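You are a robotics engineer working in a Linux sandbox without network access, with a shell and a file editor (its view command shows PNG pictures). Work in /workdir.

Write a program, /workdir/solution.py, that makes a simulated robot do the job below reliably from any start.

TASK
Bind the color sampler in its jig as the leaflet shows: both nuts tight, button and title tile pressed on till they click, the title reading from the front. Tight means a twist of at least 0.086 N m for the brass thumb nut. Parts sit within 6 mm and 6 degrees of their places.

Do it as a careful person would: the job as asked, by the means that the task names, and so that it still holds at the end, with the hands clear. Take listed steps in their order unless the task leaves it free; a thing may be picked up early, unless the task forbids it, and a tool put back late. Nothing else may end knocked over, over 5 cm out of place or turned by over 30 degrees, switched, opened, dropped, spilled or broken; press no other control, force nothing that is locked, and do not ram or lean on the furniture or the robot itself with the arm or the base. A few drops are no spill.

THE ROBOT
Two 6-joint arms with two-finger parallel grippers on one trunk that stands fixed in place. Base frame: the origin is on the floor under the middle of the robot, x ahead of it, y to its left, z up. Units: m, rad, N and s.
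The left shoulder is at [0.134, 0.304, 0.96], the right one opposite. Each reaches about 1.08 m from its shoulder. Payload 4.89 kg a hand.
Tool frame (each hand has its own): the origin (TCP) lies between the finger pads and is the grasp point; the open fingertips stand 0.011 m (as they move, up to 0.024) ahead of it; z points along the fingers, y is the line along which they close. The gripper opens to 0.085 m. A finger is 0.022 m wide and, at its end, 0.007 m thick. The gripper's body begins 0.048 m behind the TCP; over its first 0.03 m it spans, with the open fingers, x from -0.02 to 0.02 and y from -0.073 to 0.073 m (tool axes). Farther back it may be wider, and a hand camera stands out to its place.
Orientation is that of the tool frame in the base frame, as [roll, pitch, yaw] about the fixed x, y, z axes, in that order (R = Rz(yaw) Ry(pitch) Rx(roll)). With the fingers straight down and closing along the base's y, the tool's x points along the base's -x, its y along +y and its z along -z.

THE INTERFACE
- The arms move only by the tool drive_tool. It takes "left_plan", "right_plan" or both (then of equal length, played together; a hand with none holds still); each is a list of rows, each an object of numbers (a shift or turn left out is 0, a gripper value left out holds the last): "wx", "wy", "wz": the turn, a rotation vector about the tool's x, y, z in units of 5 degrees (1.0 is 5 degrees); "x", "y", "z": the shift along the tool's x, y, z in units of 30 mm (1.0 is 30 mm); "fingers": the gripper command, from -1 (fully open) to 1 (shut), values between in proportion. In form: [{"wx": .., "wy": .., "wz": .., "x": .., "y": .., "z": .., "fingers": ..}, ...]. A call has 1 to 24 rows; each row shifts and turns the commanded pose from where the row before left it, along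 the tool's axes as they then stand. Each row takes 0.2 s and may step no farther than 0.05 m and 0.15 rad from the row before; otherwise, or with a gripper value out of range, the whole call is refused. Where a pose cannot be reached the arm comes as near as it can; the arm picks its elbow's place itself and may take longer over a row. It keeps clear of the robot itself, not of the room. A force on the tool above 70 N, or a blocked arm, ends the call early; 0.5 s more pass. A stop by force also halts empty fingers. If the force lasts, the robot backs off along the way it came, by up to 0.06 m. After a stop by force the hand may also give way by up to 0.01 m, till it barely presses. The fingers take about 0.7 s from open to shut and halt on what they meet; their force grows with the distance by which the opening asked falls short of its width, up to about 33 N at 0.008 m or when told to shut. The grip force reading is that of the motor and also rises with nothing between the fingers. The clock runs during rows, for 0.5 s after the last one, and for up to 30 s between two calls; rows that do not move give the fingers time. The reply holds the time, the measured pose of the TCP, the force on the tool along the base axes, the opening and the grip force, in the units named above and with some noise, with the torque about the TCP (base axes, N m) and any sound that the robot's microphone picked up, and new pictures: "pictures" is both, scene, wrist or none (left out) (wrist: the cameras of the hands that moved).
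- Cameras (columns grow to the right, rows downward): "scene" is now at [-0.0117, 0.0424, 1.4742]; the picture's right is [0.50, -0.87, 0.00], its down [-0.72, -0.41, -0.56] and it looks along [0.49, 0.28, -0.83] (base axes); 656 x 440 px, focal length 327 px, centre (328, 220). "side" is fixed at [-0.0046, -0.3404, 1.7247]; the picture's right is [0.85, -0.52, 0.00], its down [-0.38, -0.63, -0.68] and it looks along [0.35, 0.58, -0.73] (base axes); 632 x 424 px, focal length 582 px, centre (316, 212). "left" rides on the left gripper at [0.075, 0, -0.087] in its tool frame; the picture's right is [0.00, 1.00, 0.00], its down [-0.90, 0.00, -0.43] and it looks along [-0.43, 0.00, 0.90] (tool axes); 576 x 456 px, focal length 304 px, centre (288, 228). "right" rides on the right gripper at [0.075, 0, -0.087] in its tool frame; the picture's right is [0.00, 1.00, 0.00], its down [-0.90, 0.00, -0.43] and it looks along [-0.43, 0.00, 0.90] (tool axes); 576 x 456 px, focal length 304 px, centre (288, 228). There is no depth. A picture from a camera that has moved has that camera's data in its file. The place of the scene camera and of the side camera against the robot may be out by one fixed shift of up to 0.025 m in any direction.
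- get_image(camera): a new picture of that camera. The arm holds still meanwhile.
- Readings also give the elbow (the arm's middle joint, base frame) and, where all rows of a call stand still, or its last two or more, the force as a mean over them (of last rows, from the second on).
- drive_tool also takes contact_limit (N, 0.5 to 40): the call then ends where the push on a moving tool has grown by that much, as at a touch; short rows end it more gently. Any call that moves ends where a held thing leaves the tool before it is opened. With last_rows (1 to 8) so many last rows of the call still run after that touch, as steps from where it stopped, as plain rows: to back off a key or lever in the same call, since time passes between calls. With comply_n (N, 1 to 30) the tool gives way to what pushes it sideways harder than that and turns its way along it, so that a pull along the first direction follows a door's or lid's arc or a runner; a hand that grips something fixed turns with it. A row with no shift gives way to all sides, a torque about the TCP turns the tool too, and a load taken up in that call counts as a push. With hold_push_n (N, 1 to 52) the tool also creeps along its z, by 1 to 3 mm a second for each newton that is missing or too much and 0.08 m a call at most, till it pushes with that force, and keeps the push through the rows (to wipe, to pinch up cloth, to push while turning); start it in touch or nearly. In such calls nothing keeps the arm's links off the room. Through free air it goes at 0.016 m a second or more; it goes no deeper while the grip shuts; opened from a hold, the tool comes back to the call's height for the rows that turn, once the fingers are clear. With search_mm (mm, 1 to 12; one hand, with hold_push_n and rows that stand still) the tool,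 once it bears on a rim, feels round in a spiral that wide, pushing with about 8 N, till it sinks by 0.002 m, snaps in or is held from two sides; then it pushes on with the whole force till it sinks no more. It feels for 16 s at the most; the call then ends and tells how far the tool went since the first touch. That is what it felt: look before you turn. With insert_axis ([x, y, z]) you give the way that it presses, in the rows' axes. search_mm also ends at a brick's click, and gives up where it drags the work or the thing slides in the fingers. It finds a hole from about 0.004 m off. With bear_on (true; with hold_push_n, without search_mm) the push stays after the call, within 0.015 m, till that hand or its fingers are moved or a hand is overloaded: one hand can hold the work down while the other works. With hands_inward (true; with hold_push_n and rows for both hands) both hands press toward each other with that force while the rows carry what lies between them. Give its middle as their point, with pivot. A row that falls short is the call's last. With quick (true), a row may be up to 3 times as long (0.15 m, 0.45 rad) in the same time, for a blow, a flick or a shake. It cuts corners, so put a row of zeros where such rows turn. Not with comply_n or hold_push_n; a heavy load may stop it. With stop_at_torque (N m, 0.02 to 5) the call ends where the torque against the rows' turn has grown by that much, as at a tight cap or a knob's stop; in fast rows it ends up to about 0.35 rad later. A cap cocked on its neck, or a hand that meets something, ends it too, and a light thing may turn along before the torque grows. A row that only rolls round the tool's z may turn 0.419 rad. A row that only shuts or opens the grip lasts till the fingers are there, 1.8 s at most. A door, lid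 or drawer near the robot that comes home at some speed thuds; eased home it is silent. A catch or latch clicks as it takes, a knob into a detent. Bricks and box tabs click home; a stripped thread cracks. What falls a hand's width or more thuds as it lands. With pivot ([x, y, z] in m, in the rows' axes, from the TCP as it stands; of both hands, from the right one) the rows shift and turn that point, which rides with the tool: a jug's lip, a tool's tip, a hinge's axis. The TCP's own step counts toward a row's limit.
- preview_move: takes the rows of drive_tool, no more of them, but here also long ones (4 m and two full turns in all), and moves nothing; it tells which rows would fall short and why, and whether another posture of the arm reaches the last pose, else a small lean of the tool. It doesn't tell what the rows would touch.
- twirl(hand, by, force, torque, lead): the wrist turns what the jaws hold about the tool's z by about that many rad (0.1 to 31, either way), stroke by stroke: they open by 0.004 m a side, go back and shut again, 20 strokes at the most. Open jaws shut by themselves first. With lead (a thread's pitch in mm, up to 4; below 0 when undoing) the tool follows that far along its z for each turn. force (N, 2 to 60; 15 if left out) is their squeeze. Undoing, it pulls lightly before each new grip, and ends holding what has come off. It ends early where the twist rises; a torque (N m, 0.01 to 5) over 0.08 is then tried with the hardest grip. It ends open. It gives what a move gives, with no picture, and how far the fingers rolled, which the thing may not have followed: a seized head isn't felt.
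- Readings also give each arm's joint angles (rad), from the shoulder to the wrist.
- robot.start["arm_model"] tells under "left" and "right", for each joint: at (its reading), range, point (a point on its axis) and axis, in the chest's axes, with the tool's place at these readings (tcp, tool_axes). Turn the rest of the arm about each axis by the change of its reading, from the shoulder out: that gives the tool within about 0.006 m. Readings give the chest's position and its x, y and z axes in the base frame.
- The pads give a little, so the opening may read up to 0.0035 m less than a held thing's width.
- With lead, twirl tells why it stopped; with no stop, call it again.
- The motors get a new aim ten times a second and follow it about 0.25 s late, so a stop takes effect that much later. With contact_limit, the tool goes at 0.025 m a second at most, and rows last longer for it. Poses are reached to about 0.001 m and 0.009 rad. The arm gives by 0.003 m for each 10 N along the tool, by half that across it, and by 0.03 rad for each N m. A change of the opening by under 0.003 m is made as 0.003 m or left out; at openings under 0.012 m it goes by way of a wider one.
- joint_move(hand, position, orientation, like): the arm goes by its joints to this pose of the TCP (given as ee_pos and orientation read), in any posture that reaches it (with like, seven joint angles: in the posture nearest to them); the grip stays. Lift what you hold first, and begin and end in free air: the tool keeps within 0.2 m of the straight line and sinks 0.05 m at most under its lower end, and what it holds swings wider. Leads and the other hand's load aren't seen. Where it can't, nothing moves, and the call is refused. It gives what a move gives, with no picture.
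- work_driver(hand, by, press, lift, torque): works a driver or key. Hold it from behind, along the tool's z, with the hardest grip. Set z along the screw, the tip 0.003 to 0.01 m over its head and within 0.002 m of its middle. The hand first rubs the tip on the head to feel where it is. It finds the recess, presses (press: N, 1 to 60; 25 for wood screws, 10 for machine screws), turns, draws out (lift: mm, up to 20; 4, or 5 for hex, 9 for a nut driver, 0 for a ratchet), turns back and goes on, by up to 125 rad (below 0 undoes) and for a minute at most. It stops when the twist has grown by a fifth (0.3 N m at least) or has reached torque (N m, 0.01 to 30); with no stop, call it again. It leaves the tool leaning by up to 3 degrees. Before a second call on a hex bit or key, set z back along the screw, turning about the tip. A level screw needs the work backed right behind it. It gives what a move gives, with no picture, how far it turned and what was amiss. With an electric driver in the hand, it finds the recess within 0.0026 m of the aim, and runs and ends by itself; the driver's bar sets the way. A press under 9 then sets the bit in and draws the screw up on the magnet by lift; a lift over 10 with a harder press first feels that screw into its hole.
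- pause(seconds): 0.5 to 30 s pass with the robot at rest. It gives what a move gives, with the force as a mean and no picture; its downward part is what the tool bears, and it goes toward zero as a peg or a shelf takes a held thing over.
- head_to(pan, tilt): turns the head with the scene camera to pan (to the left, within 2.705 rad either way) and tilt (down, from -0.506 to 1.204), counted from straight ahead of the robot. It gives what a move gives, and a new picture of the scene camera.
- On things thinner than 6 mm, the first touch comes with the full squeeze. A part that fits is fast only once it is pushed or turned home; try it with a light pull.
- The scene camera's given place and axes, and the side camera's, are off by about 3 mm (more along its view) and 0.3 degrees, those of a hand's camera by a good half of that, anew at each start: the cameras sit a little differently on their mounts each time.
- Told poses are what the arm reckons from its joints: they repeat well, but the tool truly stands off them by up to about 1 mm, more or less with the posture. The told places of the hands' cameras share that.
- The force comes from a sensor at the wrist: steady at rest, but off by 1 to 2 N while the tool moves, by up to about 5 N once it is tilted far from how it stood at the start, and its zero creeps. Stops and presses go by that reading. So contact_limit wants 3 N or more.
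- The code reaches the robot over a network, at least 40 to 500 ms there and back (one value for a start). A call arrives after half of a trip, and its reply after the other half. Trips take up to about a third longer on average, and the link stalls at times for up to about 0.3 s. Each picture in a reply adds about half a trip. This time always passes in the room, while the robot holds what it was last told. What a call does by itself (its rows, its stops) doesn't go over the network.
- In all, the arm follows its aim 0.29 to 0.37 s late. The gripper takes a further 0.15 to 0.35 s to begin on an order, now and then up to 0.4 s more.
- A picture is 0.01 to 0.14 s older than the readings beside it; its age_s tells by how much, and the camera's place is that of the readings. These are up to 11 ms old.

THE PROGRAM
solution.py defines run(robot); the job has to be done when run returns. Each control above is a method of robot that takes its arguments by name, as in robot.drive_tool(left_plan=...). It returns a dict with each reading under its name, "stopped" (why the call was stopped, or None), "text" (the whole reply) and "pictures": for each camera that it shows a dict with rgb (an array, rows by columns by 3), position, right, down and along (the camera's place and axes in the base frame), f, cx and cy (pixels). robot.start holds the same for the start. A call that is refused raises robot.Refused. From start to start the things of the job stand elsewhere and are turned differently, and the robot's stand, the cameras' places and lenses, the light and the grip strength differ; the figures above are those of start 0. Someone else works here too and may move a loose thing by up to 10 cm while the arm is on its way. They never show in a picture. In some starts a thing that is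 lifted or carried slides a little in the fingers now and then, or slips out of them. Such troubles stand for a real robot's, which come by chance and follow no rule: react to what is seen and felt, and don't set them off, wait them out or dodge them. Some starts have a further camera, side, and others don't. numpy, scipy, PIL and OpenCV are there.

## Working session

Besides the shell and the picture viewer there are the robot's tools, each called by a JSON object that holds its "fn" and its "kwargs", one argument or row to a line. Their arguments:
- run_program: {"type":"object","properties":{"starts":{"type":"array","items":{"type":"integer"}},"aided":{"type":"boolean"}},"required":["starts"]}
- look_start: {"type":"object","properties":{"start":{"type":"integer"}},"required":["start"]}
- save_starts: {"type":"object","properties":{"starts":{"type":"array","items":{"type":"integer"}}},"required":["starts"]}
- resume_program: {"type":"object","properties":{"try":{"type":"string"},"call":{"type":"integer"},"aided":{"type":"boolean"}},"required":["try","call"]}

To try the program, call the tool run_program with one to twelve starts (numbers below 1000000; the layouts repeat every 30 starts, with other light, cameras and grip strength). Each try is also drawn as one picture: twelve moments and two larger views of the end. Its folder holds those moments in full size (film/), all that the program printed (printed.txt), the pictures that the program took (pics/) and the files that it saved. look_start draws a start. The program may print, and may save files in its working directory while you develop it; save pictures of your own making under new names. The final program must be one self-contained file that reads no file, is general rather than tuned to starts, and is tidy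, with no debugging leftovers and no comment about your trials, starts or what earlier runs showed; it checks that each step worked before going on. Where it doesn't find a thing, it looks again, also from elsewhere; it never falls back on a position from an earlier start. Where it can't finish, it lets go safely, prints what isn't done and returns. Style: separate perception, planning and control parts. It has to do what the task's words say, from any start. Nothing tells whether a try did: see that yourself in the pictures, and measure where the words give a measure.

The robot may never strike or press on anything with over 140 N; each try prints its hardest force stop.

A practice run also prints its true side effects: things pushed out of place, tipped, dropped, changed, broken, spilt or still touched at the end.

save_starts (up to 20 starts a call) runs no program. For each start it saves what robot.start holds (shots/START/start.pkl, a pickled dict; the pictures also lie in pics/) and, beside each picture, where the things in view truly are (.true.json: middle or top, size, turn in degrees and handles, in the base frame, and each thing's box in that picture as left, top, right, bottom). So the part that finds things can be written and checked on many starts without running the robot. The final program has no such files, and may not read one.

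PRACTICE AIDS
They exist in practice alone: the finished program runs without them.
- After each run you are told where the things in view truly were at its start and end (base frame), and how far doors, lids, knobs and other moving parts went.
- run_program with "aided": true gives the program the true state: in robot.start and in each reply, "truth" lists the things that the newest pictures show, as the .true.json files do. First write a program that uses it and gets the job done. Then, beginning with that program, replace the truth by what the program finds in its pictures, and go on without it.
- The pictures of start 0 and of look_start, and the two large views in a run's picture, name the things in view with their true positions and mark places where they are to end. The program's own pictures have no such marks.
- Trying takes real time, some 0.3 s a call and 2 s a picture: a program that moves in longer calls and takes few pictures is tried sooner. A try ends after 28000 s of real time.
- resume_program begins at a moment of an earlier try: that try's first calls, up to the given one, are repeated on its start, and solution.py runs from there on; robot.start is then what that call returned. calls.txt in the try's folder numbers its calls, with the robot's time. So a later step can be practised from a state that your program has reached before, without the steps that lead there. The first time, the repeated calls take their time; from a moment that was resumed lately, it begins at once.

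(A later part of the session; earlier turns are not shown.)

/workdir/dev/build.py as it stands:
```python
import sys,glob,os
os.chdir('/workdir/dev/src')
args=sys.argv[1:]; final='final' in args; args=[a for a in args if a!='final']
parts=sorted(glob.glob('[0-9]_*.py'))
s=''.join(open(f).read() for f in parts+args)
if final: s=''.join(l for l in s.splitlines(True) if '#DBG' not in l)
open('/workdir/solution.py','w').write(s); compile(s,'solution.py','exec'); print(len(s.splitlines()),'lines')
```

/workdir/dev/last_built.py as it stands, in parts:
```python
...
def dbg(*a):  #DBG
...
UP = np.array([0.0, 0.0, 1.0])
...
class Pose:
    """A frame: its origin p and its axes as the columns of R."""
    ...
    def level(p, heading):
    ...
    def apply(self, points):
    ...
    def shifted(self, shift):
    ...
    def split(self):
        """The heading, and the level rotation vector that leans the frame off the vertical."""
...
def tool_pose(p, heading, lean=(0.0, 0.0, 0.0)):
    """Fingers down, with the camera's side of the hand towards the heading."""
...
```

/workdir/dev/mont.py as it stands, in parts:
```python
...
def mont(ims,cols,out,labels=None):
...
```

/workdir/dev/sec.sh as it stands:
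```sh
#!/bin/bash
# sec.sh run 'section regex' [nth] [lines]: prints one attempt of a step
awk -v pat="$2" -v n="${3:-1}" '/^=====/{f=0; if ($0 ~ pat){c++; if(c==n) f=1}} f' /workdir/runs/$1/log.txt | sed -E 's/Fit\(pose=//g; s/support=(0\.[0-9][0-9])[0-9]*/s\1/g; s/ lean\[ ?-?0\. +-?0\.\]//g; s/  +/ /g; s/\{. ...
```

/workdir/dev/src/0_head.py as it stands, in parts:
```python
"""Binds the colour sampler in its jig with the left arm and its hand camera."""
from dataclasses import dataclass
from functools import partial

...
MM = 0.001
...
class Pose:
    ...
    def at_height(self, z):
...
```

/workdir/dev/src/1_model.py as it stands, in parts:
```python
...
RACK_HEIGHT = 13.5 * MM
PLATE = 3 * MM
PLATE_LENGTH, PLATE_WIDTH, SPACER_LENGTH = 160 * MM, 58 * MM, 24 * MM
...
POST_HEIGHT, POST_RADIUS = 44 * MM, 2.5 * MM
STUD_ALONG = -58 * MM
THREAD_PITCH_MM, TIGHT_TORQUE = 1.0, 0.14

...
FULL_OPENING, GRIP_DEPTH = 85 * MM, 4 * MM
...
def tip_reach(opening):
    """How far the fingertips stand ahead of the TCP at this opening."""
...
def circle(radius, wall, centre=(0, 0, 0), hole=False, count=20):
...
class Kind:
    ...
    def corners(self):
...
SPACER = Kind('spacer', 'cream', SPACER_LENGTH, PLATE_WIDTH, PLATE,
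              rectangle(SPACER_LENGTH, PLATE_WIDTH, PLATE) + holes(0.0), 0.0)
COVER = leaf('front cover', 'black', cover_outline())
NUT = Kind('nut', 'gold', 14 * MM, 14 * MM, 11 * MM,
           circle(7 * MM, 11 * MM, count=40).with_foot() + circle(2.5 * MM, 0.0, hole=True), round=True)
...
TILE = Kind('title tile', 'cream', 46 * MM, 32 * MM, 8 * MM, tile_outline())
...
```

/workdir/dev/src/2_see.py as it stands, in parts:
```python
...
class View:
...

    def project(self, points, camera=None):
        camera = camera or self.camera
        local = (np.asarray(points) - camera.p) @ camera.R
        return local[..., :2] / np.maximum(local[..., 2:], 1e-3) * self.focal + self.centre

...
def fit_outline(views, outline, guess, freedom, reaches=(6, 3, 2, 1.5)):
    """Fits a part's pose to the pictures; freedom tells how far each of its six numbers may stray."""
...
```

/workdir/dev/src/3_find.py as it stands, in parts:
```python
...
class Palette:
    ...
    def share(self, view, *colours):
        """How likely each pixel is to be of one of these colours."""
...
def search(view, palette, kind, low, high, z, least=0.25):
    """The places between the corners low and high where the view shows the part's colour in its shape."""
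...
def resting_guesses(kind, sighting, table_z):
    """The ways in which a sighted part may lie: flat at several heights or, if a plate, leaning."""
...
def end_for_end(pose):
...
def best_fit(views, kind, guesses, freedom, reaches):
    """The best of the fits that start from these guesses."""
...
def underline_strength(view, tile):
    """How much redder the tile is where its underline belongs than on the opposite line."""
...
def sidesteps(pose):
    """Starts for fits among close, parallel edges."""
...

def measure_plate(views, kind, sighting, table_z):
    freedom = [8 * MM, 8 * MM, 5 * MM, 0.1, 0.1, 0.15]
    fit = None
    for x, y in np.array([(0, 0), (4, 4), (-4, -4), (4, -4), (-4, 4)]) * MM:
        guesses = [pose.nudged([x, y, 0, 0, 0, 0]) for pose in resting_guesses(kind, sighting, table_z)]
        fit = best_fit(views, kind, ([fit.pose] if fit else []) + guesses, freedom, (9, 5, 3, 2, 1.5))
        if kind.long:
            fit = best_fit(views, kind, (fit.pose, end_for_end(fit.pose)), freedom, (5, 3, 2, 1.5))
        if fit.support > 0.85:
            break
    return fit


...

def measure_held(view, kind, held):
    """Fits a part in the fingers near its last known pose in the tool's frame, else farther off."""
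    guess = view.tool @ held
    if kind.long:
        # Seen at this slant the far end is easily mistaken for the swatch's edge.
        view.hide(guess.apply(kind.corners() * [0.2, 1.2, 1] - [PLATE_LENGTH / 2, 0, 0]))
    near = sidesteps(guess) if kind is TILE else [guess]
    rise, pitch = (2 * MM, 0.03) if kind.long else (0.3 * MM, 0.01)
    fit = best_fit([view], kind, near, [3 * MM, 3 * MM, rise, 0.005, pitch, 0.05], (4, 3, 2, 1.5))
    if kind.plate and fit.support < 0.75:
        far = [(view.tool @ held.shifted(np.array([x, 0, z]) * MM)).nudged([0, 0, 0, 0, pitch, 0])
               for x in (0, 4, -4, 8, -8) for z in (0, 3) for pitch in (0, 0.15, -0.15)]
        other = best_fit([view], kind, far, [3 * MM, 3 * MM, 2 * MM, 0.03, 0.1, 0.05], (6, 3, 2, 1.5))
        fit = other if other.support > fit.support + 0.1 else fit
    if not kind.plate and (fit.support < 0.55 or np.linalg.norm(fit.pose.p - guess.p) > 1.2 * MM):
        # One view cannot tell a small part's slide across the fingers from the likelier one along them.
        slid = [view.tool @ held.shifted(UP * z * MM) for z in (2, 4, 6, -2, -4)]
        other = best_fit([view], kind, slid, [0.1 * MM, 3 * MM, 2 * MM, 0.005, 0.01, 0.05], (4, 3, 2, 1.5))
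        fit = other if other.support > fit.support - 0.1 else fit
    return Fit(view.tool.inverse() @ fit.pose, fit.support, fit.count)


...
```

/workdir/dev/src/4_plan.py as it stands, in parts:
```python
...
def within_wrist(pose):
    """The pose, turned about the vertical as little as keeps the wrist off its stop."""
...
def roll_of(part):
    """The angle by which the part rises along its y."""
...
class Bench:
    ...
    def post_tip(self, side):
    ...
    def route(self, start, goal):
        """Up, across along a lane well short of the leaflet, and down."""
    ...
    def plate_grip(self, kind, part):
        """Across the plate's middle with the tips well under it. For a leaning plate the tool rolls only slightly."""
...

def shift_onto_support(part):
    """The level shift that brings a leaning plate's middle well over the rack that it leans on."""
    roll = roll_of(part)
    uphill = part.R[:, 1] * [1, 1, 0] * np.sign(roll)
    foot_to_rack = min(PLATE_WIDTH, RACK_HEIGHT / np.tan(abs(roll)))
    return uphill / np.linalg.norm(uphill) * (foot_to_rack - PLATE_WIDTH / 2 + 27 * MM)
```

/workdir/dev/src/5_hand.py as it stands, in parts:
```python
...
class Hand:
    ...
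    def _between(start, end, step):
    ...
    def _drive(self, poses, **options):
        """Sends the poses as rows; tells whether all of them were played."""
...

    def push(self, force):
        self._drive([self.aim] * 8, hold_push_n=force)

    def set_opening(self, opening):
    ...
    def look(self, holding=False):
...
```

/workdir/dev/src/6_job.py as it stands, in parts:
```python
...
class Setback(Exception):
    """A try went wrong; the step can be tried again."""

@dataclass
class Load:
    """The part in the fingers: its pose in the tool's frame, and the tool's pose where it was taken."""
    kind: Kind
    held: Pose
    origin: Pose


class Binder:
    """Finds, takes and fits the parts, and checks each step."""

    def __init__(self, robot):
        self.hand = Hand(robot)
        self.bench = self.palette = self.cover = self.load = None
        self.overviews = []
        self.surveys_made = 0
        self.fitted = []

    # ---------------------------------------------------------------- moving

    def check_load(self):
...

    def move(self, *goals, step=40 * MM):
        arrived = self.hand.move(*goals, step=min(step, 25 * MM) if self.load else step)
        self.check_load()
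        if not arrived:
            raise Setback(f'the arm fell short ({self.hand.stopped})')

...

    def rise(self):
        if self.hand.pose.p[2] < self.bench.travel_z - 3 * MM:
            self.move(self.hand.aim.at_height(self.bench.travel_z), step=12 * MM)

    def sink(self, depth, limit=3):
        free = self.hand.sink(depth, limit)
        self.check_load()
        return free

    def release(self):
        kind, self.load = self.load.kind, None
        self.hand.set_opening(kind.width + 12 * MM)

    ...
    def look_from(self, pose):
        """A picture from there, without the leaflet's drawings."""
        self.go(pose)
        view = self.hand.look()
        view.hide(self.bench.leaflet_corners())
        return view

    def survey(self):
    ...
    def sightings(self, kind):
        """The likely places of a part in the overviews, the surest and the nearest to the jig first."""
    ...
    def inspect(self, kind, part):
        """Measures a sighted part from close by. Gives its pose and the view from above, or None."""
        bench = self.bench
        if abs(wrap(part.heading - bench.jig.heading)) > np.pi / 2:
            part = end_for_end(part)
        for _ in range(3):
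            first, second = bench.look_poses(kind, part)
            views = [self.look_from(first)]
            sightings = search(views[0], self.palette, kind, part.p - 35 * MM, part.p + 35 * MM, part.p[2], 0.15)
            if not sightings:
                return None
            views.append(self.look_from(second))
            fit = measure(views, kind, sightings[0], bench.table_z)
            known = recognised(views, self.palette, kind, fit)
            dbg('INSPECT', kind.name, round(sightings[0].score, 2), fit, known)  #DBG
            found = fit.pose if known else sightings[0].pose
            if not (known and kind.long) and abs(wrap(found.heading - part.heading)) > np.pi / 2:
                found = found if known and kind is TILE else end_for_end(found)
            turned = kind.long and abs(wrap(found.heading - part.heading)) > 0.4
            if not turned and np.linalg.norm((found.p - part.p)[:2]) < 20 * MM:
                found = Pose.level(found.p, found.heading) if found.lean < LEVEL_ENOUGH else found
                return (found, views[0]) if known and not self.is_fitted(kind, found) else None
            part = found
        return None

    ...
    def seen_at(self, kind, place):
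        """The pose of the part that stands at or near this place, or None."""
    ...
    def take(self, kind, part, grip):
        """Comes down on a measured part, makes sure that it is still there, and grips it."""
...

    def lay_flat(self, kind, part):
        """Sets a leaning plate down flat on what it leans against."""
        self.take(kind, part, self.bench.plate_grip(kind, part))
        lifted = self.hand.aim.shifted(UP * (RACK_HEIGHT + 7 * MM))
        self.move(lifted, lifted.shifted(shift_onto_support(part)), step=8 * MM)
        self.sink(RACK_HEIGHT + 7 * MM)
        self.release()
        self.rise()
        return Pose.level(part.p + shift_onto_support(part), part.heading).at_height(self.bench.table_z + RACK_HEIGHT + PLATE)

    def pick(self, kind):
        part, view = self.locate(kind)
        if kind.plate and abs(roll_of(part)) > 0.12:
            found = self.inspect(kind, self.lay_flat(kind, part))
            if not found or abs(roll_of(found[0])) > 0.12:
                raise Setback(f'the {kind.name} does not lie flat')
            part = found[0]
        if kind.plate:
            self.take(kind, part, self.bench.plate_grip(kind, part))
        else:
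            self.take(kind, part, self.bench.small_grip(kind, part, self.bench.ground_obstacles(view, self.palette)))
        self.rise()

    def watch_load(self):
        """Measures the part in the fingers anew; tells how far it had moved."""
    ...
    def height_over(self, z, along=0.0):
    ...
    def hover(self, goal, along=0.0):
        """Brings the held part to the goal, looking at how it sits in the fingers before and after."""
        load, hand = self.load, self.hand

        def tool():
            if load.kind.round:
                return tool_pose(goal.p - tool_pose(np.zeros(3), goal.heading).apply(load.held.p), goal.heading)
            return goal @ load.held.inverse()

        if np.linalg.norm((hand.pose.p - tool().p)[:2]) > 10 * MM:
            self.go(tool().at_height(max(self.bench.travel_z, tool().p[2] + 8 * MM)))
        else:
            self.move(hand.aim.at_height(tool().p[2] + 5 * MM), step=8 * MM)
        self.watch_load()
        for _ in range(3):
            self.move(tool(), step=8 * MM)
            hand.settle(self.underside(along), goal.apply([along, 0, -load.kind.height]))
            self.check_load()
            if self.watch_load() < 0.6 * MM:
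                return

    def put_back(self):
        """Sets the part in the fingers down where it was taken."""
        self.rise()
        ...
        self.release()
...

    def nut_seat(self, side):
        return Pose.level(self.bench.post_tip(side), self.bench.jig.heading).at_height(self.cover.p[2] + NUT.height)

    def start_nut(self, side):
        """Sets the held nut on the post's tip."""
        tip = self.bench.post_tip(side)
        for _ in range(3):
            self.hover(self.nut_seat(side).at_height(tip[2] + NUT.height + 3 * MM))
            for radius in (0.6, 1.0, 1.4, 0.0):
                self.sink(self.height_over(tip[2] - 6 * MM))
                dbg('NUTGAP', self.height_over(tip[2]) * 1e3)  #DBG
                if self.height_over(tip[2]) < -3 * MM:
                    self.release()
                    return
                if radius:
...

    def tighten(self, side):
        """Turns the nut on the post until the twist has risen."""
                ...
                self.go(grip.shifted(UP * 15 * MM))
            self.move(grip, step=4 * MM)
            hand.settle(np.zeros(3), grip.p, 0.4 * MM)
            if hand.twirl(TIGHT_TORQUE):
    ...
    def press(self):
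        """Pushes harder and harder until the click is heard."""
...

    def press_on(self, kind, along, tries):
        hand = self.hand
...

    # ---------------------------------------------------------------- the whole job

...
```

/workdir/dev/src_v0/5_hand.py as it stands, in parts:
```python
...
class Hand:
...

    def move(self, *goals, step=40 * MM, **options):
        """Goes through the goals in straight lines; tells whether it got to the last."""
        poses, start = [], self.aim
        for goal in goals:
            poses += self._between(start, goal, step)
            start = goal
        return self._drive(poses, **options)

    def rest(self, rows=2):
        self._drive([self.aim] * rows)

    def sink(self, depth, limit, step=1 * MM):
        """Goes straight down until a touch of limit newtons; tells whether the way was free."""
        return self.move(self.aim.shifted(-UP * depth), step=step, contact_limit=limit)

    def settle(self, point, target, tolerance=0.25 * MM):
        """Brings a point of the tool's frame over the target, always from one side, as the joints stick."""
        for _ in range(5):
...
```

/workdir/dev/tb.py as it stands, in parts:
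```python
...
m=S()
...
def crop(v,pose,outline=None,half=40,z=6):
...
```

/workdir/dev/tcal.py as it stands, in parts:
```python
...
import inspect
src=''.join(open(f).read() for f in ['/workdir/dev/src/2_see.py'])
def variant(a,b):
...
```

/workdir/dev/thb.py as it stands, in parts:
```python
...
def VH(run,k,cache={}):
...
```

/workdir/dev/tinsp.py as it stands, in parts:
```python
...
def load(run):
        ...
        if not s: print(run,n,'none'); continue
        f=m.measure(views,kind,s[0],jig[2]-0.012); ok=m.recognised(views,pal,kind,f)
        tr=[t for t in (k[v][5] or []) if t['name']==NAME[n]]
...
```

```bash
cd /workdir && python3 - <<'E'
def sub(f,a,b,n=1):
    s=open(f).read(); assert s.count(a)>=1,(f,a); open(f,'w').write(s.replace(a,b) if n==0 else s.replace(a,b,n))
def between(f,a,b,new):
    s=open(f).read(); i=s.index(a); j=s.index(b,i); open(f,'w').write(s[:i]+new+s[j:])
sub('dev/src/0_head.py','from dataclasses import dataclass\n','from copy import copy\nfrom dataclasses import dataclass\n')
sub('dev/src/2_see.py',"""    def project(self, points, camera=None):
""","""    def showing(self, image):
        \"\"\"The same camera with a grey image in place of its picture.\"\"\"
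        other = copy(self)
        other.rgb = np.dstack([image] * 3)
        return other

    def project(self, points, camera=None):
""")
f='dev/src/3_find.py'
between(f,'def measure_plate','def measure_held','''def silhouette_pose(views, palette, kind, guess):
    """Fits the outline to where the part's colour ends, which finds its height and lean from far off."""
    masks = [view.showing(60 * palette.share(view, kind.colour)) for view in views]
    freedom = [10 * MM, 10 * MM, 20 * MM, 0.3 * kind.plate, 0.1 * kind.long, 0.1 * (not kind.round)]
    return fit_outline(masks, kind.outline, guess, freedom, (24, 16, 16, 10, 6, 4)).pose


def measure_plate(views, kind, guesses):
    freedom = [8 * MM, 8 * MM, 5 * MM, 0.1, 0.1, 0.15]
    fit = best_fit(views, kind, guesses, freedom, (7, 5, 3, 2, 1.5))
    ends = (fit.pose, end_for_end(fit.pose)) if kind.long else (fit.pose,)
    return best_fit(views, kind, ends, freedom, (5, 3, 2, 1.5))


def measure_small(views, kind, guesses, table_z):
    freedom = [3 * MM, 3 * MM, 1.5 * MM, 0.0, 0.0, 0.15]
    reaches = (3, 2, 1.5) if kind.round else (6, 3, 2, 1.5)
    fit = best_fit(views, kind, [start for pose in guesses for start in sidesteps(pose)], freedom, reaches)
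    if abs(fit.pose.p[2] - kind.height - table_z) < 4 * MM:
        freedom[2] = 0.0
        fit = best_fit(views, kind, [fit.pose.at_height(table_z + kind.height)], freedom, (3, 2, 1.5))
    if kind is TILE:
        ends = [best_fit(views, kind, sidesteps(pose), freedom, (2, 1.5, 1.5))
                for pose in (fit.pose, end_for_end(fit.pose))]
        return max(ends, key=lambda end: underline_strength(views[0], end.pose))
    return fit


def measure(views, palette, kind, sighting, table_z):
    """Fits a sighted part to close pictures, trying each way in which it may lie."""
    resting = list(resting_guesses(kind, sighting, table_z))
    guesses = [silhouette_pose(views, palette, kind, pose) for pose in [sighting.pose] + resting[::3]] + resting
    return measure_plate(views, kind, guesses) if kind.plate else measure_small(views, kind, guesses, table_z)


''')
sub('dev/src/6_job.py','measure(views, kind, sightings[0], bench.table_z)','measure(views, self.palette, kind, sightings[0], bench.table_z)')
sub('dev/tinsp.py','m.measure(views,kind,','m.measure(views,pal,kind,')
E
(python3 dev/tinsp.py all 018_start83 018_start74 018_start77 018_start66 > /tmp/a.txt &  python3 dev/tinsp.py button,nut,tile,cover 018_start6{0,1,5,7} 018_start70 018_start76 018_start78 018_start79 015_start37 015_start40 > /tmp/b.txt; wait); cat /tmp/a.txt /tmp/b.txt | sed -E 's/ lean\[ ?-?0\. +-?0\.\]//; s/  +/ /g' | grep  'LOW\|False\|sup 0.7[0-3]' | cut -c1-150; cat /tmp/a.txt /tmp/b.txt | wc -l
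```

```text
start83 106 button LOW <[524.48 172.69 747.8 ] h90.00> sup 0.70 (was 0.79) True [ 0. -1.] 0 1.2s
start74 218 front cover LOW <[489.43 315.18 787.22] h89.70 lean[ 1.32 -0.28]> sup 0.69 (was 0.47) True [-1. 0.] 1 1.8s
start74 220 front cover <[489.75 315.16 786.92] h89.66 lean[1.33 0.19]> sup 0.73 (was 0.44) True [-0. 0.] 1 1.8s
start74 222 front cover <[489.4 315.11 786.83] h89.68 lean[ 1.24 -0.34]> sup 0.72 (was 0.72) True [-1. 0.] 1 1.8s
start66 126 button LOW <[520.98 187.38 747.22] h90.00> sup 0.67 (was 0.80) True [-1. 0.] 0 1.0s
start61 85 front cover <[544.8 30.56 756.6 ] h89.94 lean[0.05 0.06]> sup 0.72 (was 0.72) True [-0. 1.] 0 1.7s
start37 70 button LOW <[529.15 185.51 748.44] h90.00> sup 0.66 (was 0.53) True [ 0. -0.] 0 1.0s
start40 49 button <[472.54 144.83 747.59] h90.00> sup 0.73 (was 0.50) True [-0. -0.] 0 1.0s
130
```

```bash
cd /workdir && W=190 bash dev/sec.sh 018_start74 'spacer' 1 | sed -n '28,75p'; echo ......; W=190 bash dev/sec.sh 018_start61 'spacer' 5 | sed -n '26,70p'
```

```text
 view 19
WATCH <[-0.01 -0.5 13.68] h0.91 lean[0.21 0.33]>, s0.85, count=63)
 drive n6 <[490.71 383.17 815.3 ] h90.12 lean[-0.33 -0.21]> 
 t129.1 <[490.81 382.56 815.41] h89.78 lean[-0.12 -0.32]> F [0.1, 0.6, 0.3] [-0.07, 0.02, 0.01] w 0.0581 30.7 
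 miss [-0.1371 0.5386 -0. ]
 drive n7 <[490.67 383.1 815.41] h90.12 lean[-0.33 -0.21]> 
 t131.3 <[490.81 383.86 815.11] h89.78 lean[-0.12 -0.32]> F [-0.2, 1.0, -0.1] [-0.17, -0.01, -0.01] w 0.0581 30.4 
 miss [-0.1371 -0.7614 0. ]
 drive n7 <[490.73 383.41 815.11] h90.12 lean[-0.33 -0.21]> 
 t133.4 <[490.71 382.96 815.51] h89.78 lean[-0.12 -0.32]> F [-0.4, 0.2, 0.0] [-0.04, -0.04, -0.01] w 0.0581 30.8 
 miss [-0.0371 0.1386 -0. ]
 view 20
WATCH <[-0.14 -0.45 13.8 ] h1.03 lean[0.21 0.38]>, s0.85, count=63)
 drive n24 <[490.71 382.96 779.69] h90.12 lean[-0.33 -0.21]> {c3}
 t135.2 <[490.81 382.86 811.11] h89.78 lean[-0.12 -0.21]> F [-0.6, 0.3, 0.8] [-0.07, 0.01, -0.01] w 0.0581 30.2 row 5 (left hand): touch
GAP 39.680059164739376
 drive n22 <[490.81 382.86 811.11] h90.12 lean[-0.33 -0.21]> {'hold_push_n': 3}
 t140.4 <[491.11 383.06 802.81] h89.78 lean[-0.12 -0.21]> F [-1.6, 0.3, 0.8] [-0.02, 0.0, -0.01] w 0.0581 30.6 
 view 21
WATCH <[-0.19 -0.44 13.87] h0.86 lean[0.22 0.35]>, s0.84, count=63)
 drive n21 <[491.11 383.06 772.3 ] h90.12 lean[-0.33 -0.21]> {c3}
 t142.1 <[490.31 383.06 799.81] h89.78 lean[-0.12 -0.21]> F [0.1, -0.3, 1.1] [0.0, 0.03, 0.0] w 0.0581 30.4 row 4 (left hand): touch
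GAP 28.308375532462236
 drive n22 <[490.31 383.06 799.81] h90.12 lean[-0.33 -0.21]> {'hold_push_n': 3}
 t147.2 <[490.31 383.86 792.81] h89.78 lean[-0.12 -0.21]> F [-1.8, 0.2, 1.2] [-0.12, 0.0, -0.01] w 0.0581 30.6 
 view 22
WATCH <[-0.31 -0.4 13.99] h0.86 lean[0.24 0.38]>, s0.80, count=63)
 drive n14 <[490.31 383.86 772.42] h90.12 lean[-0.33 -0.21]> {c3}
 t148.7 <[490.31 383.46 791.01] h89.78 lean[-0.12 -0.32]> F [-0.4, 0.2, 0.1] [-0.05, 0.01, 0.0] w 0.0581 30.7 row 3 (left hand): touch
GAP 19.389293470014056
 drive n22 <[490.31 383.46 791.01] h90.12 lean[-0.33 -0.21]> {'hold_push_n': 3}
 t153.8 <[490.61 383.46 786.71] h89.78 lean[-0.11 -0.09]> F [-2.9, 0.6, 1.1] [-0.08, 0.03, 0.0] w 0.0581 30.4 
 view 23
WATCH <[-0.36 -0.42 14.07] h0.86 lean[0.24 0.34]>, s0.84, count=63)
 drive n10 <[490.61 383.46 772.49] h90.12 lean[-0.33 -0.21]> {c3}
 t155.3 <[490.01 383.16 783.61] h89.78 lean[-0.12 -0.21]> F [-0.1, 0.6, 0.2] [-0.12, 0.01, -0.01] w 0.0581 30.5 row 4 (left hand): touch
GAP 11.916739259744901
 drive n8 <[490.01 383.16 820.69] h90.12 lean[-0.33 -0.21]> 
 t157.7 <[490.61 383.66 821.21] h89.78 lean[-0.12 -0.32]> F [-0.7, 0.8, 0.0] [-0.13, -0.1, -0.02] w 0.0581 30.8 
 view 24
WATCH <[-0.47 -0.34 14.21] h0.94 lean[0.24 0.33]>, s0.93, count=64)
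 drive n4 <[490.54 383.63 815.84] h90.15 lean[-0.33 -0.24]> 
 t159.4 <[490.71 383.66 815.81] h89.78 lean[-0.12 -0.32]> F [0.0, 0.5, 0.6] [-0.07, 0.0, -0.02] w 0.0581 30.8 
 miss [-0.1934 -0.1049 0. ]
 view 25
WATCH <[-0.54 -0.35 14.3 ] h1.05 lean[0.24 0.28]>, s0.93, count=64)
 drive n24 <[490.71 383.66 780.15] h90.15 lean[-0.33 -0.24]> {c3}
 t161.3 <[490.61 383.46 811.31] h89.78 lean[-0.12 -0.21]> F [-0.3, -0.2, 0.6] [0.01, 0.03, -0.02] w 0.0581 31.3 row 5 (left hand): touch
......
 view 79
WATCH <[ 0.04 -0.38 14.03] h1.09 lean[ 0.09 -0.14]>, s0.96, count=61)
 drive n6 <[490.31 383.85 815.74] h90.82 lean[ 0.15 -0.09]> 
 t481.7 <[490.59 383.87 815.69] h90.70 lean[ 0. -0.38]> F [-1.1, -0.4, 0.5] [0.03, -0.17, -0.02] w 0.058 40.8 
 miss [-0.3728 0.0257 0. ]
 drive n7 <[490.22 383.89 815.69] h90.82 lean[ 0.15 -0.09]> 
 t483.8 <[489.99 383.97 815.59] h90.70 lean[ 0. -0.38]> F [-0.3, -0.8, 0.6] [0.09, -0.06, -0.03] w 0.058 42.0 
 miss [ 0.2272 -0.0743 0. ]
 view 80
WATCH <[-0.08 -0.35 14.14] h1.02 lean[ 0.09 -0.07]>, s0.96, count=61)
 drive n13 <[489.99 383.97 796.65] h90.82 lean[ 0.15 -0.09]> {c3}
 t487.6 <[490.09 383.97 797.69] h90.70 lean[ 0. -0.32]> F [-0.5, -0.3, 0.7] [0.03, -0.09, -0.02] w 0.058 41.5 row 13 (left hand): touch
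GAP 1.847047350373221
 drive n5 <[490.09 383.97 797.69] h90.82 lean[ 0.15 -0.09]> 
 t489.7 <[490.09 383.97 797.79] h90.70 lean[ 0. -0.32]> F [-0.7, -0.6, 0.1] [0.07, -0.12, -0.01] w 0.0701 0.0 
 drive n7 <[490.09 383.97 836.71] h90.82 lean[ 0.15 -0.09]> 
 t491.8 <[489.89 383.97 835.89] h90.70 lean[ 0. -0.32]> F [-1.0, -0.3, 0.0] [0.03, -0.17, -0.03] w 0.0701 0.2 
 drive n6 <[489.67 323.93 836.71] h89.73> 
 t493.7 <[489.39 323.47 836.79] h89.78 lean[-0. -0.32]> F [-0.5, -0.3, 0.7] [0.04, -0.1, -0.02] w 0.0701 0.1 
 view 81
 drive n5 <[489.95 383.93 836.71] h89.73> 
 t495.5 <[489.99 383.97 837.29] h89.78 lean[-0. -0.38]> F [-0.7, -0.9, 0.7] [0.11, -0.13, -0.03] w 0.0701 0.1 
 view 82
SEEN spacer <[490.29 383.95 781.54] h90.00 lean[0.25 0.06]>, s0.89, count=183) True off [ 0.3476 0.029 -0.1697]
```

```bash
cd /workdir && python3 - <<'E'
import re,glob,numpy as np
for f in sorted(glob.glob('runs/018_*/log.txt')):
    out=[];H=None
    for l in open(f):
        if l.startswith('====='): sec=l;H=None
        if l.startswith('HELD') and 'spacer' in sec: H=float(re.findall(r' h([-\d.]+) ',l)[0]); n=0
        if l.startswith('WATCH') and H is not None:
            out.append(f"{H:+.1f}>{float(re.findall(r' h([-.0-9]+) ',l)[0]):+.2f}"); H=None
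    print(f[-10:-8],out)
E
python3 - <<'E'
import sys; sys.path.insert(0,'/workdir/dev')
from thb import *
ims=[]
for run,k,h in (('018_start61',80,1.02),('018_start74',20,1.03),('018_start74',23,.86)):
    w=VH(run,k); H=m.tool_pose(np.array([-.1,-.4,14])*MM,0)
    f=m.measure_held(w,m.SPACER,H); print(f)
    ims.append(crop(w,w.tool@f.pose,m.SPACER.outline,half=85,z=4))
mont(ims,3,'/workdir/view/a.png')
E
```

```text
60 ['-0.2>+0.14', '-0.2>-0.13', '-0.1>+0.39', '-0.1>+0.72', '+0.1>-0.09']
61 ['+0.1>-0.32', '-0.0>+0.67', '+0.2>+1.33', '+0.3>+1.11', '+0.3>+1.09']
65 ['-0.3>-0.29', '-0.2>+0.88', '-0.1>+0.32', '-0.1>-0.30', '-0.1>+0.31']
66 ['-0.1>-0.65', '+0.2>-0.84', '+0.1>-0.11', '-0.2>+0.59', '+0.2>+0.58']
67 ['+0.1>+0.54', '-0.1>+0.38', '-0.1>-0.05', '-0.1>-0.57', '-0.4>-0.74']
70 ['-0.1>-0.19', '+0.1>-0.79', '+0.0>+0.56', '+0.1>+0.04', '-0.0>+0.33']
74 ['+0.3>+0.91', '-0.0>+1.31', '+0.4>+0.23', '+0.1>+0.96', '+0.2>+1.75', '-0.6>-0.34', '-0.1>-0.28', '+0.1>+0.44']
76 ['+0.3>+0.75', '-0.1>-0.52', '+0.3>-0.66', '+0.4>+0.37', '+0.1>+1.15']
77 ['+0.2>+0.61', '+0.1>+0.96', '+0.4>+0.90', '+0.6>+0.66', '+0.1>+0.86']
78 ['-0.2>+0.29', '+0.4>+0.43', '-0.0>+0.29', '+0.0>-0.83', '-0.1>+0.59']
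79 ['+0.1>+0.04', '-0.7>+0.65', '-0.3>+0.52', '-0.3>+0.63', '-0.2>+0.76']
83 ['+0.4>+0.08', '+0.2>+0.54', '-0.2>+0.10', '-0.1>+0.40', '-0.4>-0.72']
Fit(pose=<[-0.07 -0.36 14.11] h0.93 lean[-0.    0.04]>, support=0.9672131147540983, count=61)
Fit(pose=<[-0.37 -0.41 14.12] h0.86 lean[0.   0.09]>, support=0.8888888888888888, count=63)
Fit(pose=<[-0.35 -0.45 14.09] h0.68 lean[0.01 0.05]>, support=0.8571428571428571, count=63)
```

View /workdir/view/a.png

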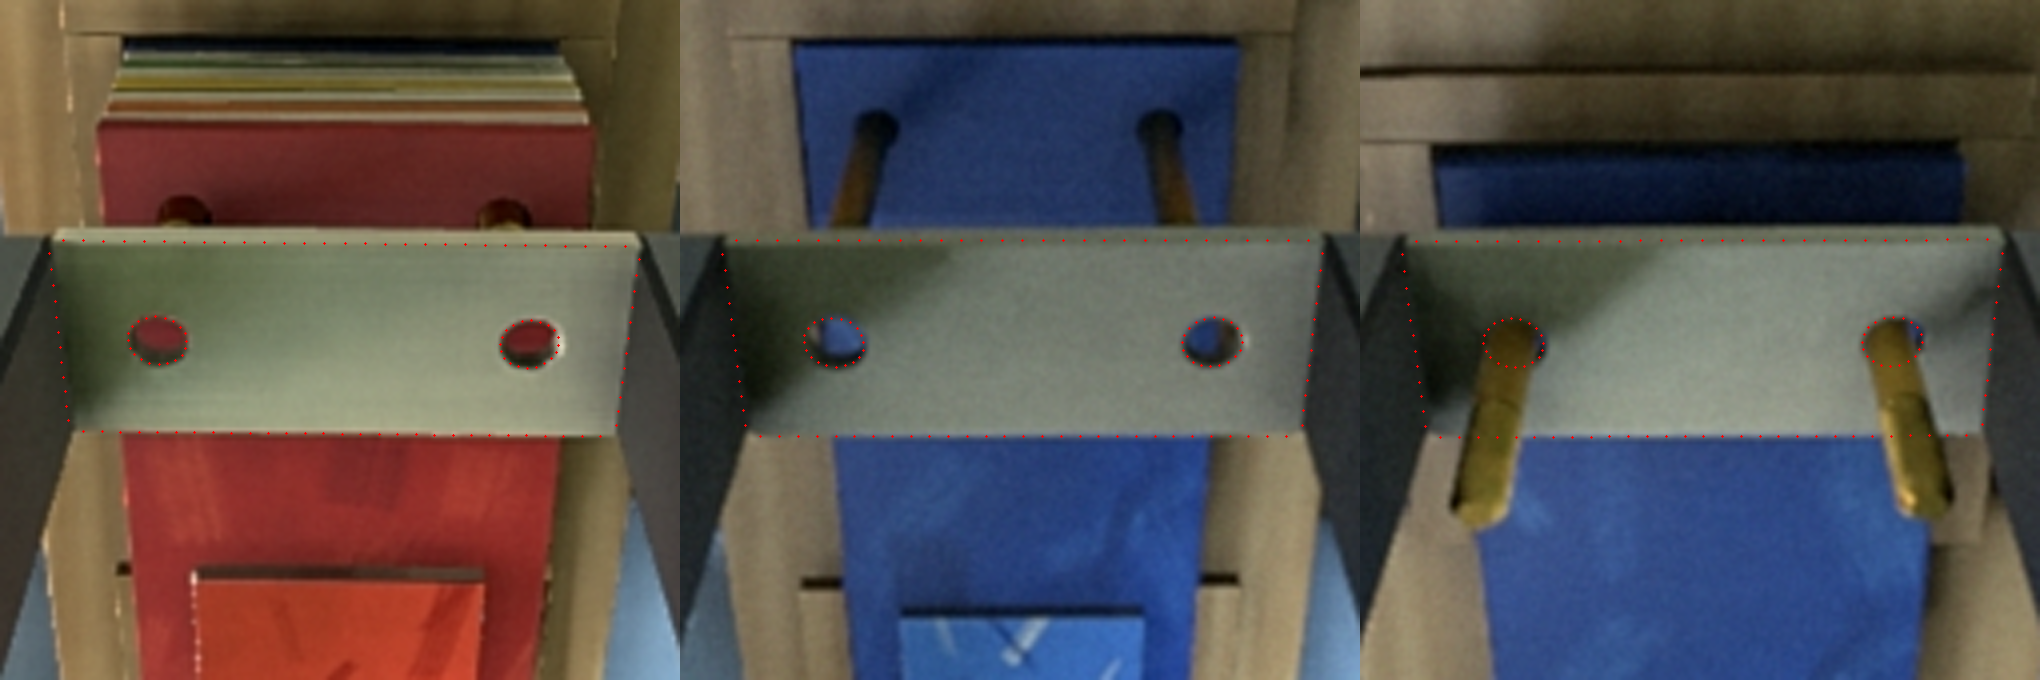

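```bash
cd /workdir && python3 - <<'E'
import re,glob,numpy as np
# height of the hole end over its seat, as seen after stacking
out={}
for f in sorted(glob.glob('runs/018_*/log.txt')):
    for l in open(f):
        if l.startswith('====='): sec=l
        if l.startswith('SEEN') and 'stack' in sec and ' True ' in l:
            lean=np.array(re.search(r'lean\[([^\]]*)\]',l).group(1).split(),float); off=np.array(re.search(r'off \[([^\]]*)\]',l).group(1).split(),float)
            k='spacer' if 'spacer' in l else 'cover' if 'cover' in l else 'leaf'
            out.setdefault(k,[]).append(off[2]+(0 if k=='spacer' else 68*np.radians(lean[0])))
        if l.startswith('SEEN') and ('nut' in l or 'button' in l or 'tile' in l) and ' True ' in l:
            out.setdefault(l.split()[1],[]).append(float(re.search(r'off \[([^\]]*)\]',l).group(1).split()[2]))
np.set_printoptions(linewidth=200,suppress=True)
for k,v in out.items(): print(k,np.sort(v).round(1))
E
python3 - <<'E'
def sub(f,a,b,n=1):
    s=open(f).read(); assert s.count(a)>=1,(f,a); open(f,'w').write(s.replace(a,b) if n==0 else s.replace(a,b,n))
def between(f,a,b,new):
    s=open(f).read(); i=s.index(a); j=s.index(b,i) if b else len(s); open(f,'w').write(s[:i]+new+s[j:])
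import os; os.chdir('/workdir')
sub('dev/src/1_model.py','STUD_ALONG = -58 * MM\n','STUD_ALONG, STUD_HEIGHT, TRIM_RISE = -58 * MM, 6 * MM, 1.5 * MM\n')
f='dev/src/4_plan.py'
between(f,'def shift_onto_support',None,'''@dataclass
class Leaning:
    """A plate that leans on a rack: the point where it crosses the rack's edge, the level way onto the rack,
    how far it overhangs that edge, and how far it has to go to lie safely."""
    pivot: np.ndarray
    uphill: np.ndarray
    overhang: float
    way: float

    @staticmethod
    def of(kind, part):
        roll = roll_of(part)
        side = np.sign(roll)
        overhang = max(0.0, PLATE_WIDTH - RACK_HEIGHT / np.sin(abs(roll)))
        uphill = part.R[:, 1] * [side, side, 0]
        inset = (26 if kind.long else 13) * MM
        return Leaning(part.apply([0, side * (PLATE_WIDTH / 2 - overhang), -PLATE]), uphill / np.linalg.norm(uphill),
                       overhang, PLATE_WIDTH / 2 - overhang + inset)
''')
f='dev/src/5_hand.py'
between(f,'    def move(self','    def sink','''    def move(self, *goals, step=40 * MM, **options):
        """Goes through the goals in straight lines and comes to rest; tells whether it got to the last."""
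        for _ in range(3):
            poses, start = [], self.aim
            for goal in goals:
                poses += self._between(start, goal, step)
                start = goal
            if not self._drive(poses + [start] * 3, **options):
                return False
            if np.linalg.norm(self.pose.p - start.p) < 2.5 * MM:
                return True
            goals = goals[-1:]
        return False

''')
sub(f,'''    def push(self, force):
''','''    def drag(self, shift, push):
        self._drive(self._between(self.aim, self.aim.shifted(shift), 2.5 * MM), hold_push_n=push)

    def push(self, force):
''')
f='dev/src/6_job.py'
between(f,'    def move(self','    def rise','''    def move(self, *goals, step=40 * MM, **options):
        arrived = self.hand.move(*goals, step=min(step, 25 * MM) if self.load else step, **options)
        self.check_load()
        if not arrived:
            raise Setback(f'the arm fell short ({self.hand.stopped})')

    def ease(self, goal):
        """A short move among the parts, which any touch ends."""
        self.move(goal, step=4 * MM, contact_limit=8)

    def go(self, goal):
        *way, above, _ = self.bench.route(self.hand.aim, goal)
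        self.move(*way, above)
        if above.p[2] - goal.p[2] > 1 * MM:
            self.ease(goal)

''')
sub(f,"""    def release(self):
""","""    def touch(self, point, heading, height):
        \"\"\"Comes down on a point with the fingertips shut, feeling its way from this height above it.\"\"\"
        self.hand.set_opening(0.0)
        self.go(within_wrist(tool_pose(point + UP * (tip_reach(0.0) + height), heading)))
        if self.sink(height + 5 * MM):
            raise Setback('the fingertips met nothing')

    def release(self):
""")
sub(f,"""        self.go(pose)
        view = self.hand.look()
""","""        self.go(pose)
        if self.hand.opening < 60 * MM:
            self.hand.set_opening(FULL_OPENING)
        view = self.hand.look()
""")
between(f,'    def lay_flat','    def pick','''    def lay_flat(self, kind, part):
        """Brings a leaning plate flat onto its rack and tells about where it then lies.

        Fingers would slip off a steep plate's edges, so that one is tipped by its overhang and drawn on."""
        leaning = Leaning.of(kind, part)
        shift = leaning.uphill * leaning.way
        if leaning.overhang > 12 * MM:
            point = leaning.pivot + leaning.uphill * leaning.overhang / 2 + UP * PLATE
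            self.touch(point, part.heading, part.apply(kind.corners())[:, 2].max() - point[2] + 6 * MM)
            self.hand.drag(shift, 4)
        else:
            self.take(kind, part, self.bench.plate_grip(kind, part))
            lifted = self.hand.aim.shifted(UP * (RACK_HEIGHT + 7 * MM))
            self.move(lifted, step=8 * MM)
            self.ease(lifted.shifted(shift))
            self.sink(RACK_HEIGHT + 7 * MM)
            self.release()
        self.rise()
        return Pose.level(part.p + shift, part.heading).at_height(self.bench.table_z + RACK_HEIGHT + PLATE)

''')
sub(f,"""            self.move(tool(), step=8 * MM)
            hand.settle""","""            self.ease(tool())
            hand.settle""")
between(f,'    def put_back','    def nut_seat','''    def lower(self, z, beyond, limit, along=0.0):
        """Lowers the held part below z, by beyond at most, circling where it catches; tells whether it got there."""
        for radius in (0.8, 1.2, 1.6, 1.0, None):
            self.sink(self.height_over(z - beyond, along), limit)
            dbg('GAP', self.height_over(z, along) * 1e3)  #DBG
            if radius and self.height_over(z, along) > 0:
                self.hand.circle(radius * MM, 3)
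                self.check_load()
                self.watch_load()
            else:
                return self.height_over(z, along) <= 0

    def put_back(self):
        """Sets the part in the fingers down where it was taken."""
        self.rise()
        self.go(self.load.origin.shifted(UP * 15 * MM))
        self.sink(15 * MM, 4)
        self.release()

    # ---------------------------------------------------------------- fitting

    def thread(self, seat):
        """Lowers the held plate over the posts to its seat and lets it go."""
        kind, tips, floor = self.load.kind, self.bench.post_tip(0)[2], seat.p[2] - PLATE
        along = kind.hole_along
        for _ in range(3):
            self.hover(seat.at_height(tips + PLATE + 3 * MM), along)
            if self.lower(tips - 3.5 * MM, 1.5 * MM, 3, along):
                self.lower(floor + GRIP_DEPTH + 1.5 * MM, 1.2 * MM, 4 if kind.long else 6, along)
            if self.height_over(floor, along) < GRIP_DEPTH + 4 * MM:
                self.sink(self.height_over(floor, along) - 0.8 * MM)
                dbg('FLOOR', self.height_over(floor, along) * 1e3)  #DBG
                self.release()
                self.rise()
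                return
        raise Setback(f'the {kind.name} did not go over the posts')

    def tamp(self, kind, part):
        """Works a plate that hangs on the posts down them, with the fingertips between the posts."""
        self.touch(part.apply([kind.hole_along, 0, 0]), part.heading + np.pi / 2, 6 * MM)
        self.hand.circle(1 * MM, 5)
        self.rise()

    def stack(self, kind, level, tries):
        seat = self.bench.seat(kind, level)

        def proud(part):
            return part.apply([kind.hole_along, 0, 0])[2] - seat.p[2]

        placed = self.seen_at(kind, seat) if tries else None
        if not placed:
            self.pick(kind)
            self.thread(seat)
            placed = self.seen_at(kind, seat)
        if placed and proud(placed) > 2 * MM:
            self.tamp(kind, placed)
            placed = self.seen_at(kind, seat)
        if not placed or proud(placed) > (2 if tries < 2 else 4.5) * MM:
            raise Setback(f'the {kind.name} is not down on the stack')
        self.cover = placed
        self.fitted.append((kind, placed))

''')
between(f,'    def start_nut','    def tighten','''    def start_nut(self, side):
        """Sets the held nut on the post's tip."""
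        tip = self.bench.post_tip(side)[2]
        for _ in range(3):
            self.hover(self.nut_seat(side).at_height(tip + NUT.height + 3 * MM))
            if self.lower(tip - 3 * MM, 3 * MM, 3):
                self.release()
                return
        raise Setback('the nut did not go on the post')

''')
sub(f,"            self.move(grip, step=4 * MM)\n","            self.ease(grip)\n")
between(f,'    def press_on','    # ---------------------------------------------------------------- the whole job','''    def set_on(self, seat):
        """Lowers the held trim onto its catch, presses it and lets it go."""
        bottom = seat.p[2] - self.load.kind.height
        for _ in range(3):
            self.hover(seat.shifted(UP * (STUD_HEIGHT + 3 * MM)))
            if self.lower(bottom + 3 * MM, 3 * MM, 4):
                self.press()
                self.release()
                self.rise()
                return
        raise Setback(f'the {self.load.kind.name} did not find its catch')

    def press_on(self, kind, along, tries):
        hand = self.hand
        hand.clicked &= tries > 0
        self.cover = self.seen_at(COVER, self.cover) or self.cover
        seat = Pose.level(self.cover.apply([along, 0, TRIM_RISE + kind.height]), self.cover.heading)
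        if seat.R[0, 1] > 0:
            seat = end_for_end(seat)
        placed = self.seen_at(kind, seat) if tries else None
        if not hand.clicked and (not placed or tries % 2 == 0):
            self.pick(kind)
            self.set_on(seat)
            placed = self.seen_at(kind, seat)
        if placed and not hand.clicked:
            self.touch(placed.p, self.cover.heading, 8 * MM)
            if not self.press():
                hand.circle(1 * MM, 8)
                self.press()
            self.rise()
            placed = self.seen_at(kind, seat)
        if not (placed and hand.clicked):
            raise Setback(f'the {kind.name} has not clicked into its place')
        self.fitted.append((kind, placed))

''')
E
python3 dev/build.py only1.py
```

```text
leaf [-2.  -1.7 -1.6 -1.2 -1.2 -1.2 -1.2 -1.2 -1.1 -0.9 -0.9 -0.9 -0.7 -0.7 -0.6 -0.6 -0.6 -0.5 -0.5 -0.5 -0.5 -0.5 -0.4 -0.3 -0.3 -0.2 -0.2 -0.2 -0.2 -0.2 -0.2 -0.2 -0.2 -0.1 -0.1 -0.1 -0.1 -0.   0.1
  0.2  0.2  0.2  0.2  0.3  0.3  0.3  0.4  0.4  0.4  0.5  0.5  0.5  0.6  0.6  0.7  0.7  0.8  1.1  1.3  2.4]
spacer [-0.3 -0.3 -0.3 -0.2 -0.2 -0.2 -0.2 -0.1 -0.1 -0.1 -0.1 -0.1 -0.  -0.  -0.   0.   0.   0.1  0.1  0.1  0.1  0.1  0.1  0.1  0.1  0.1  0.2  0.2  0.2  0.2  0.2  0.3  0.3  0.3  0.3  0.4  0.4  0.4  0.4
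  0.4  0.4  0.5  0.5  0.5  0.6  0.6  0.7  0.8  0.8  0.8  0.8  1.   1.   1.   1.   1.1  1.1  1.2  1.5  3.8  3.8  3.9]
cover [-0.1  0.1  0.1  0.1  0.3  0.3  0.4  0.5  0.5  0.6  0.9  3.6  3.8  4.3]
nut [-0.9 -0.2 -0.1  0.3  0.3  0.6  0.6  0.6  0.6  0.7  0.8  0.9  0.9  0.9  0.9  1.   1.   1.   1.1  1.1  1.2  1.2  1.3  1.4  1.6  3.8]
button [2.4 2.4 2.5 2.8 2.8 2.8 2.9 3.1 3.2 3.3 4.1]
title [0.  0.8 0.8 1.  1.  1.1 1.1 1.1 1.1 1.5 2.1]
1429 lines
```

```bash
cd /workdir && sed -i "s/    return \[steps\[0\], ('special', special).*/    return [steps[0], ('special', special), steps[2]]  #DBG/" dev/src/only1.py && python3 dev/build.py only1.py
```

```text
1429 lines
```

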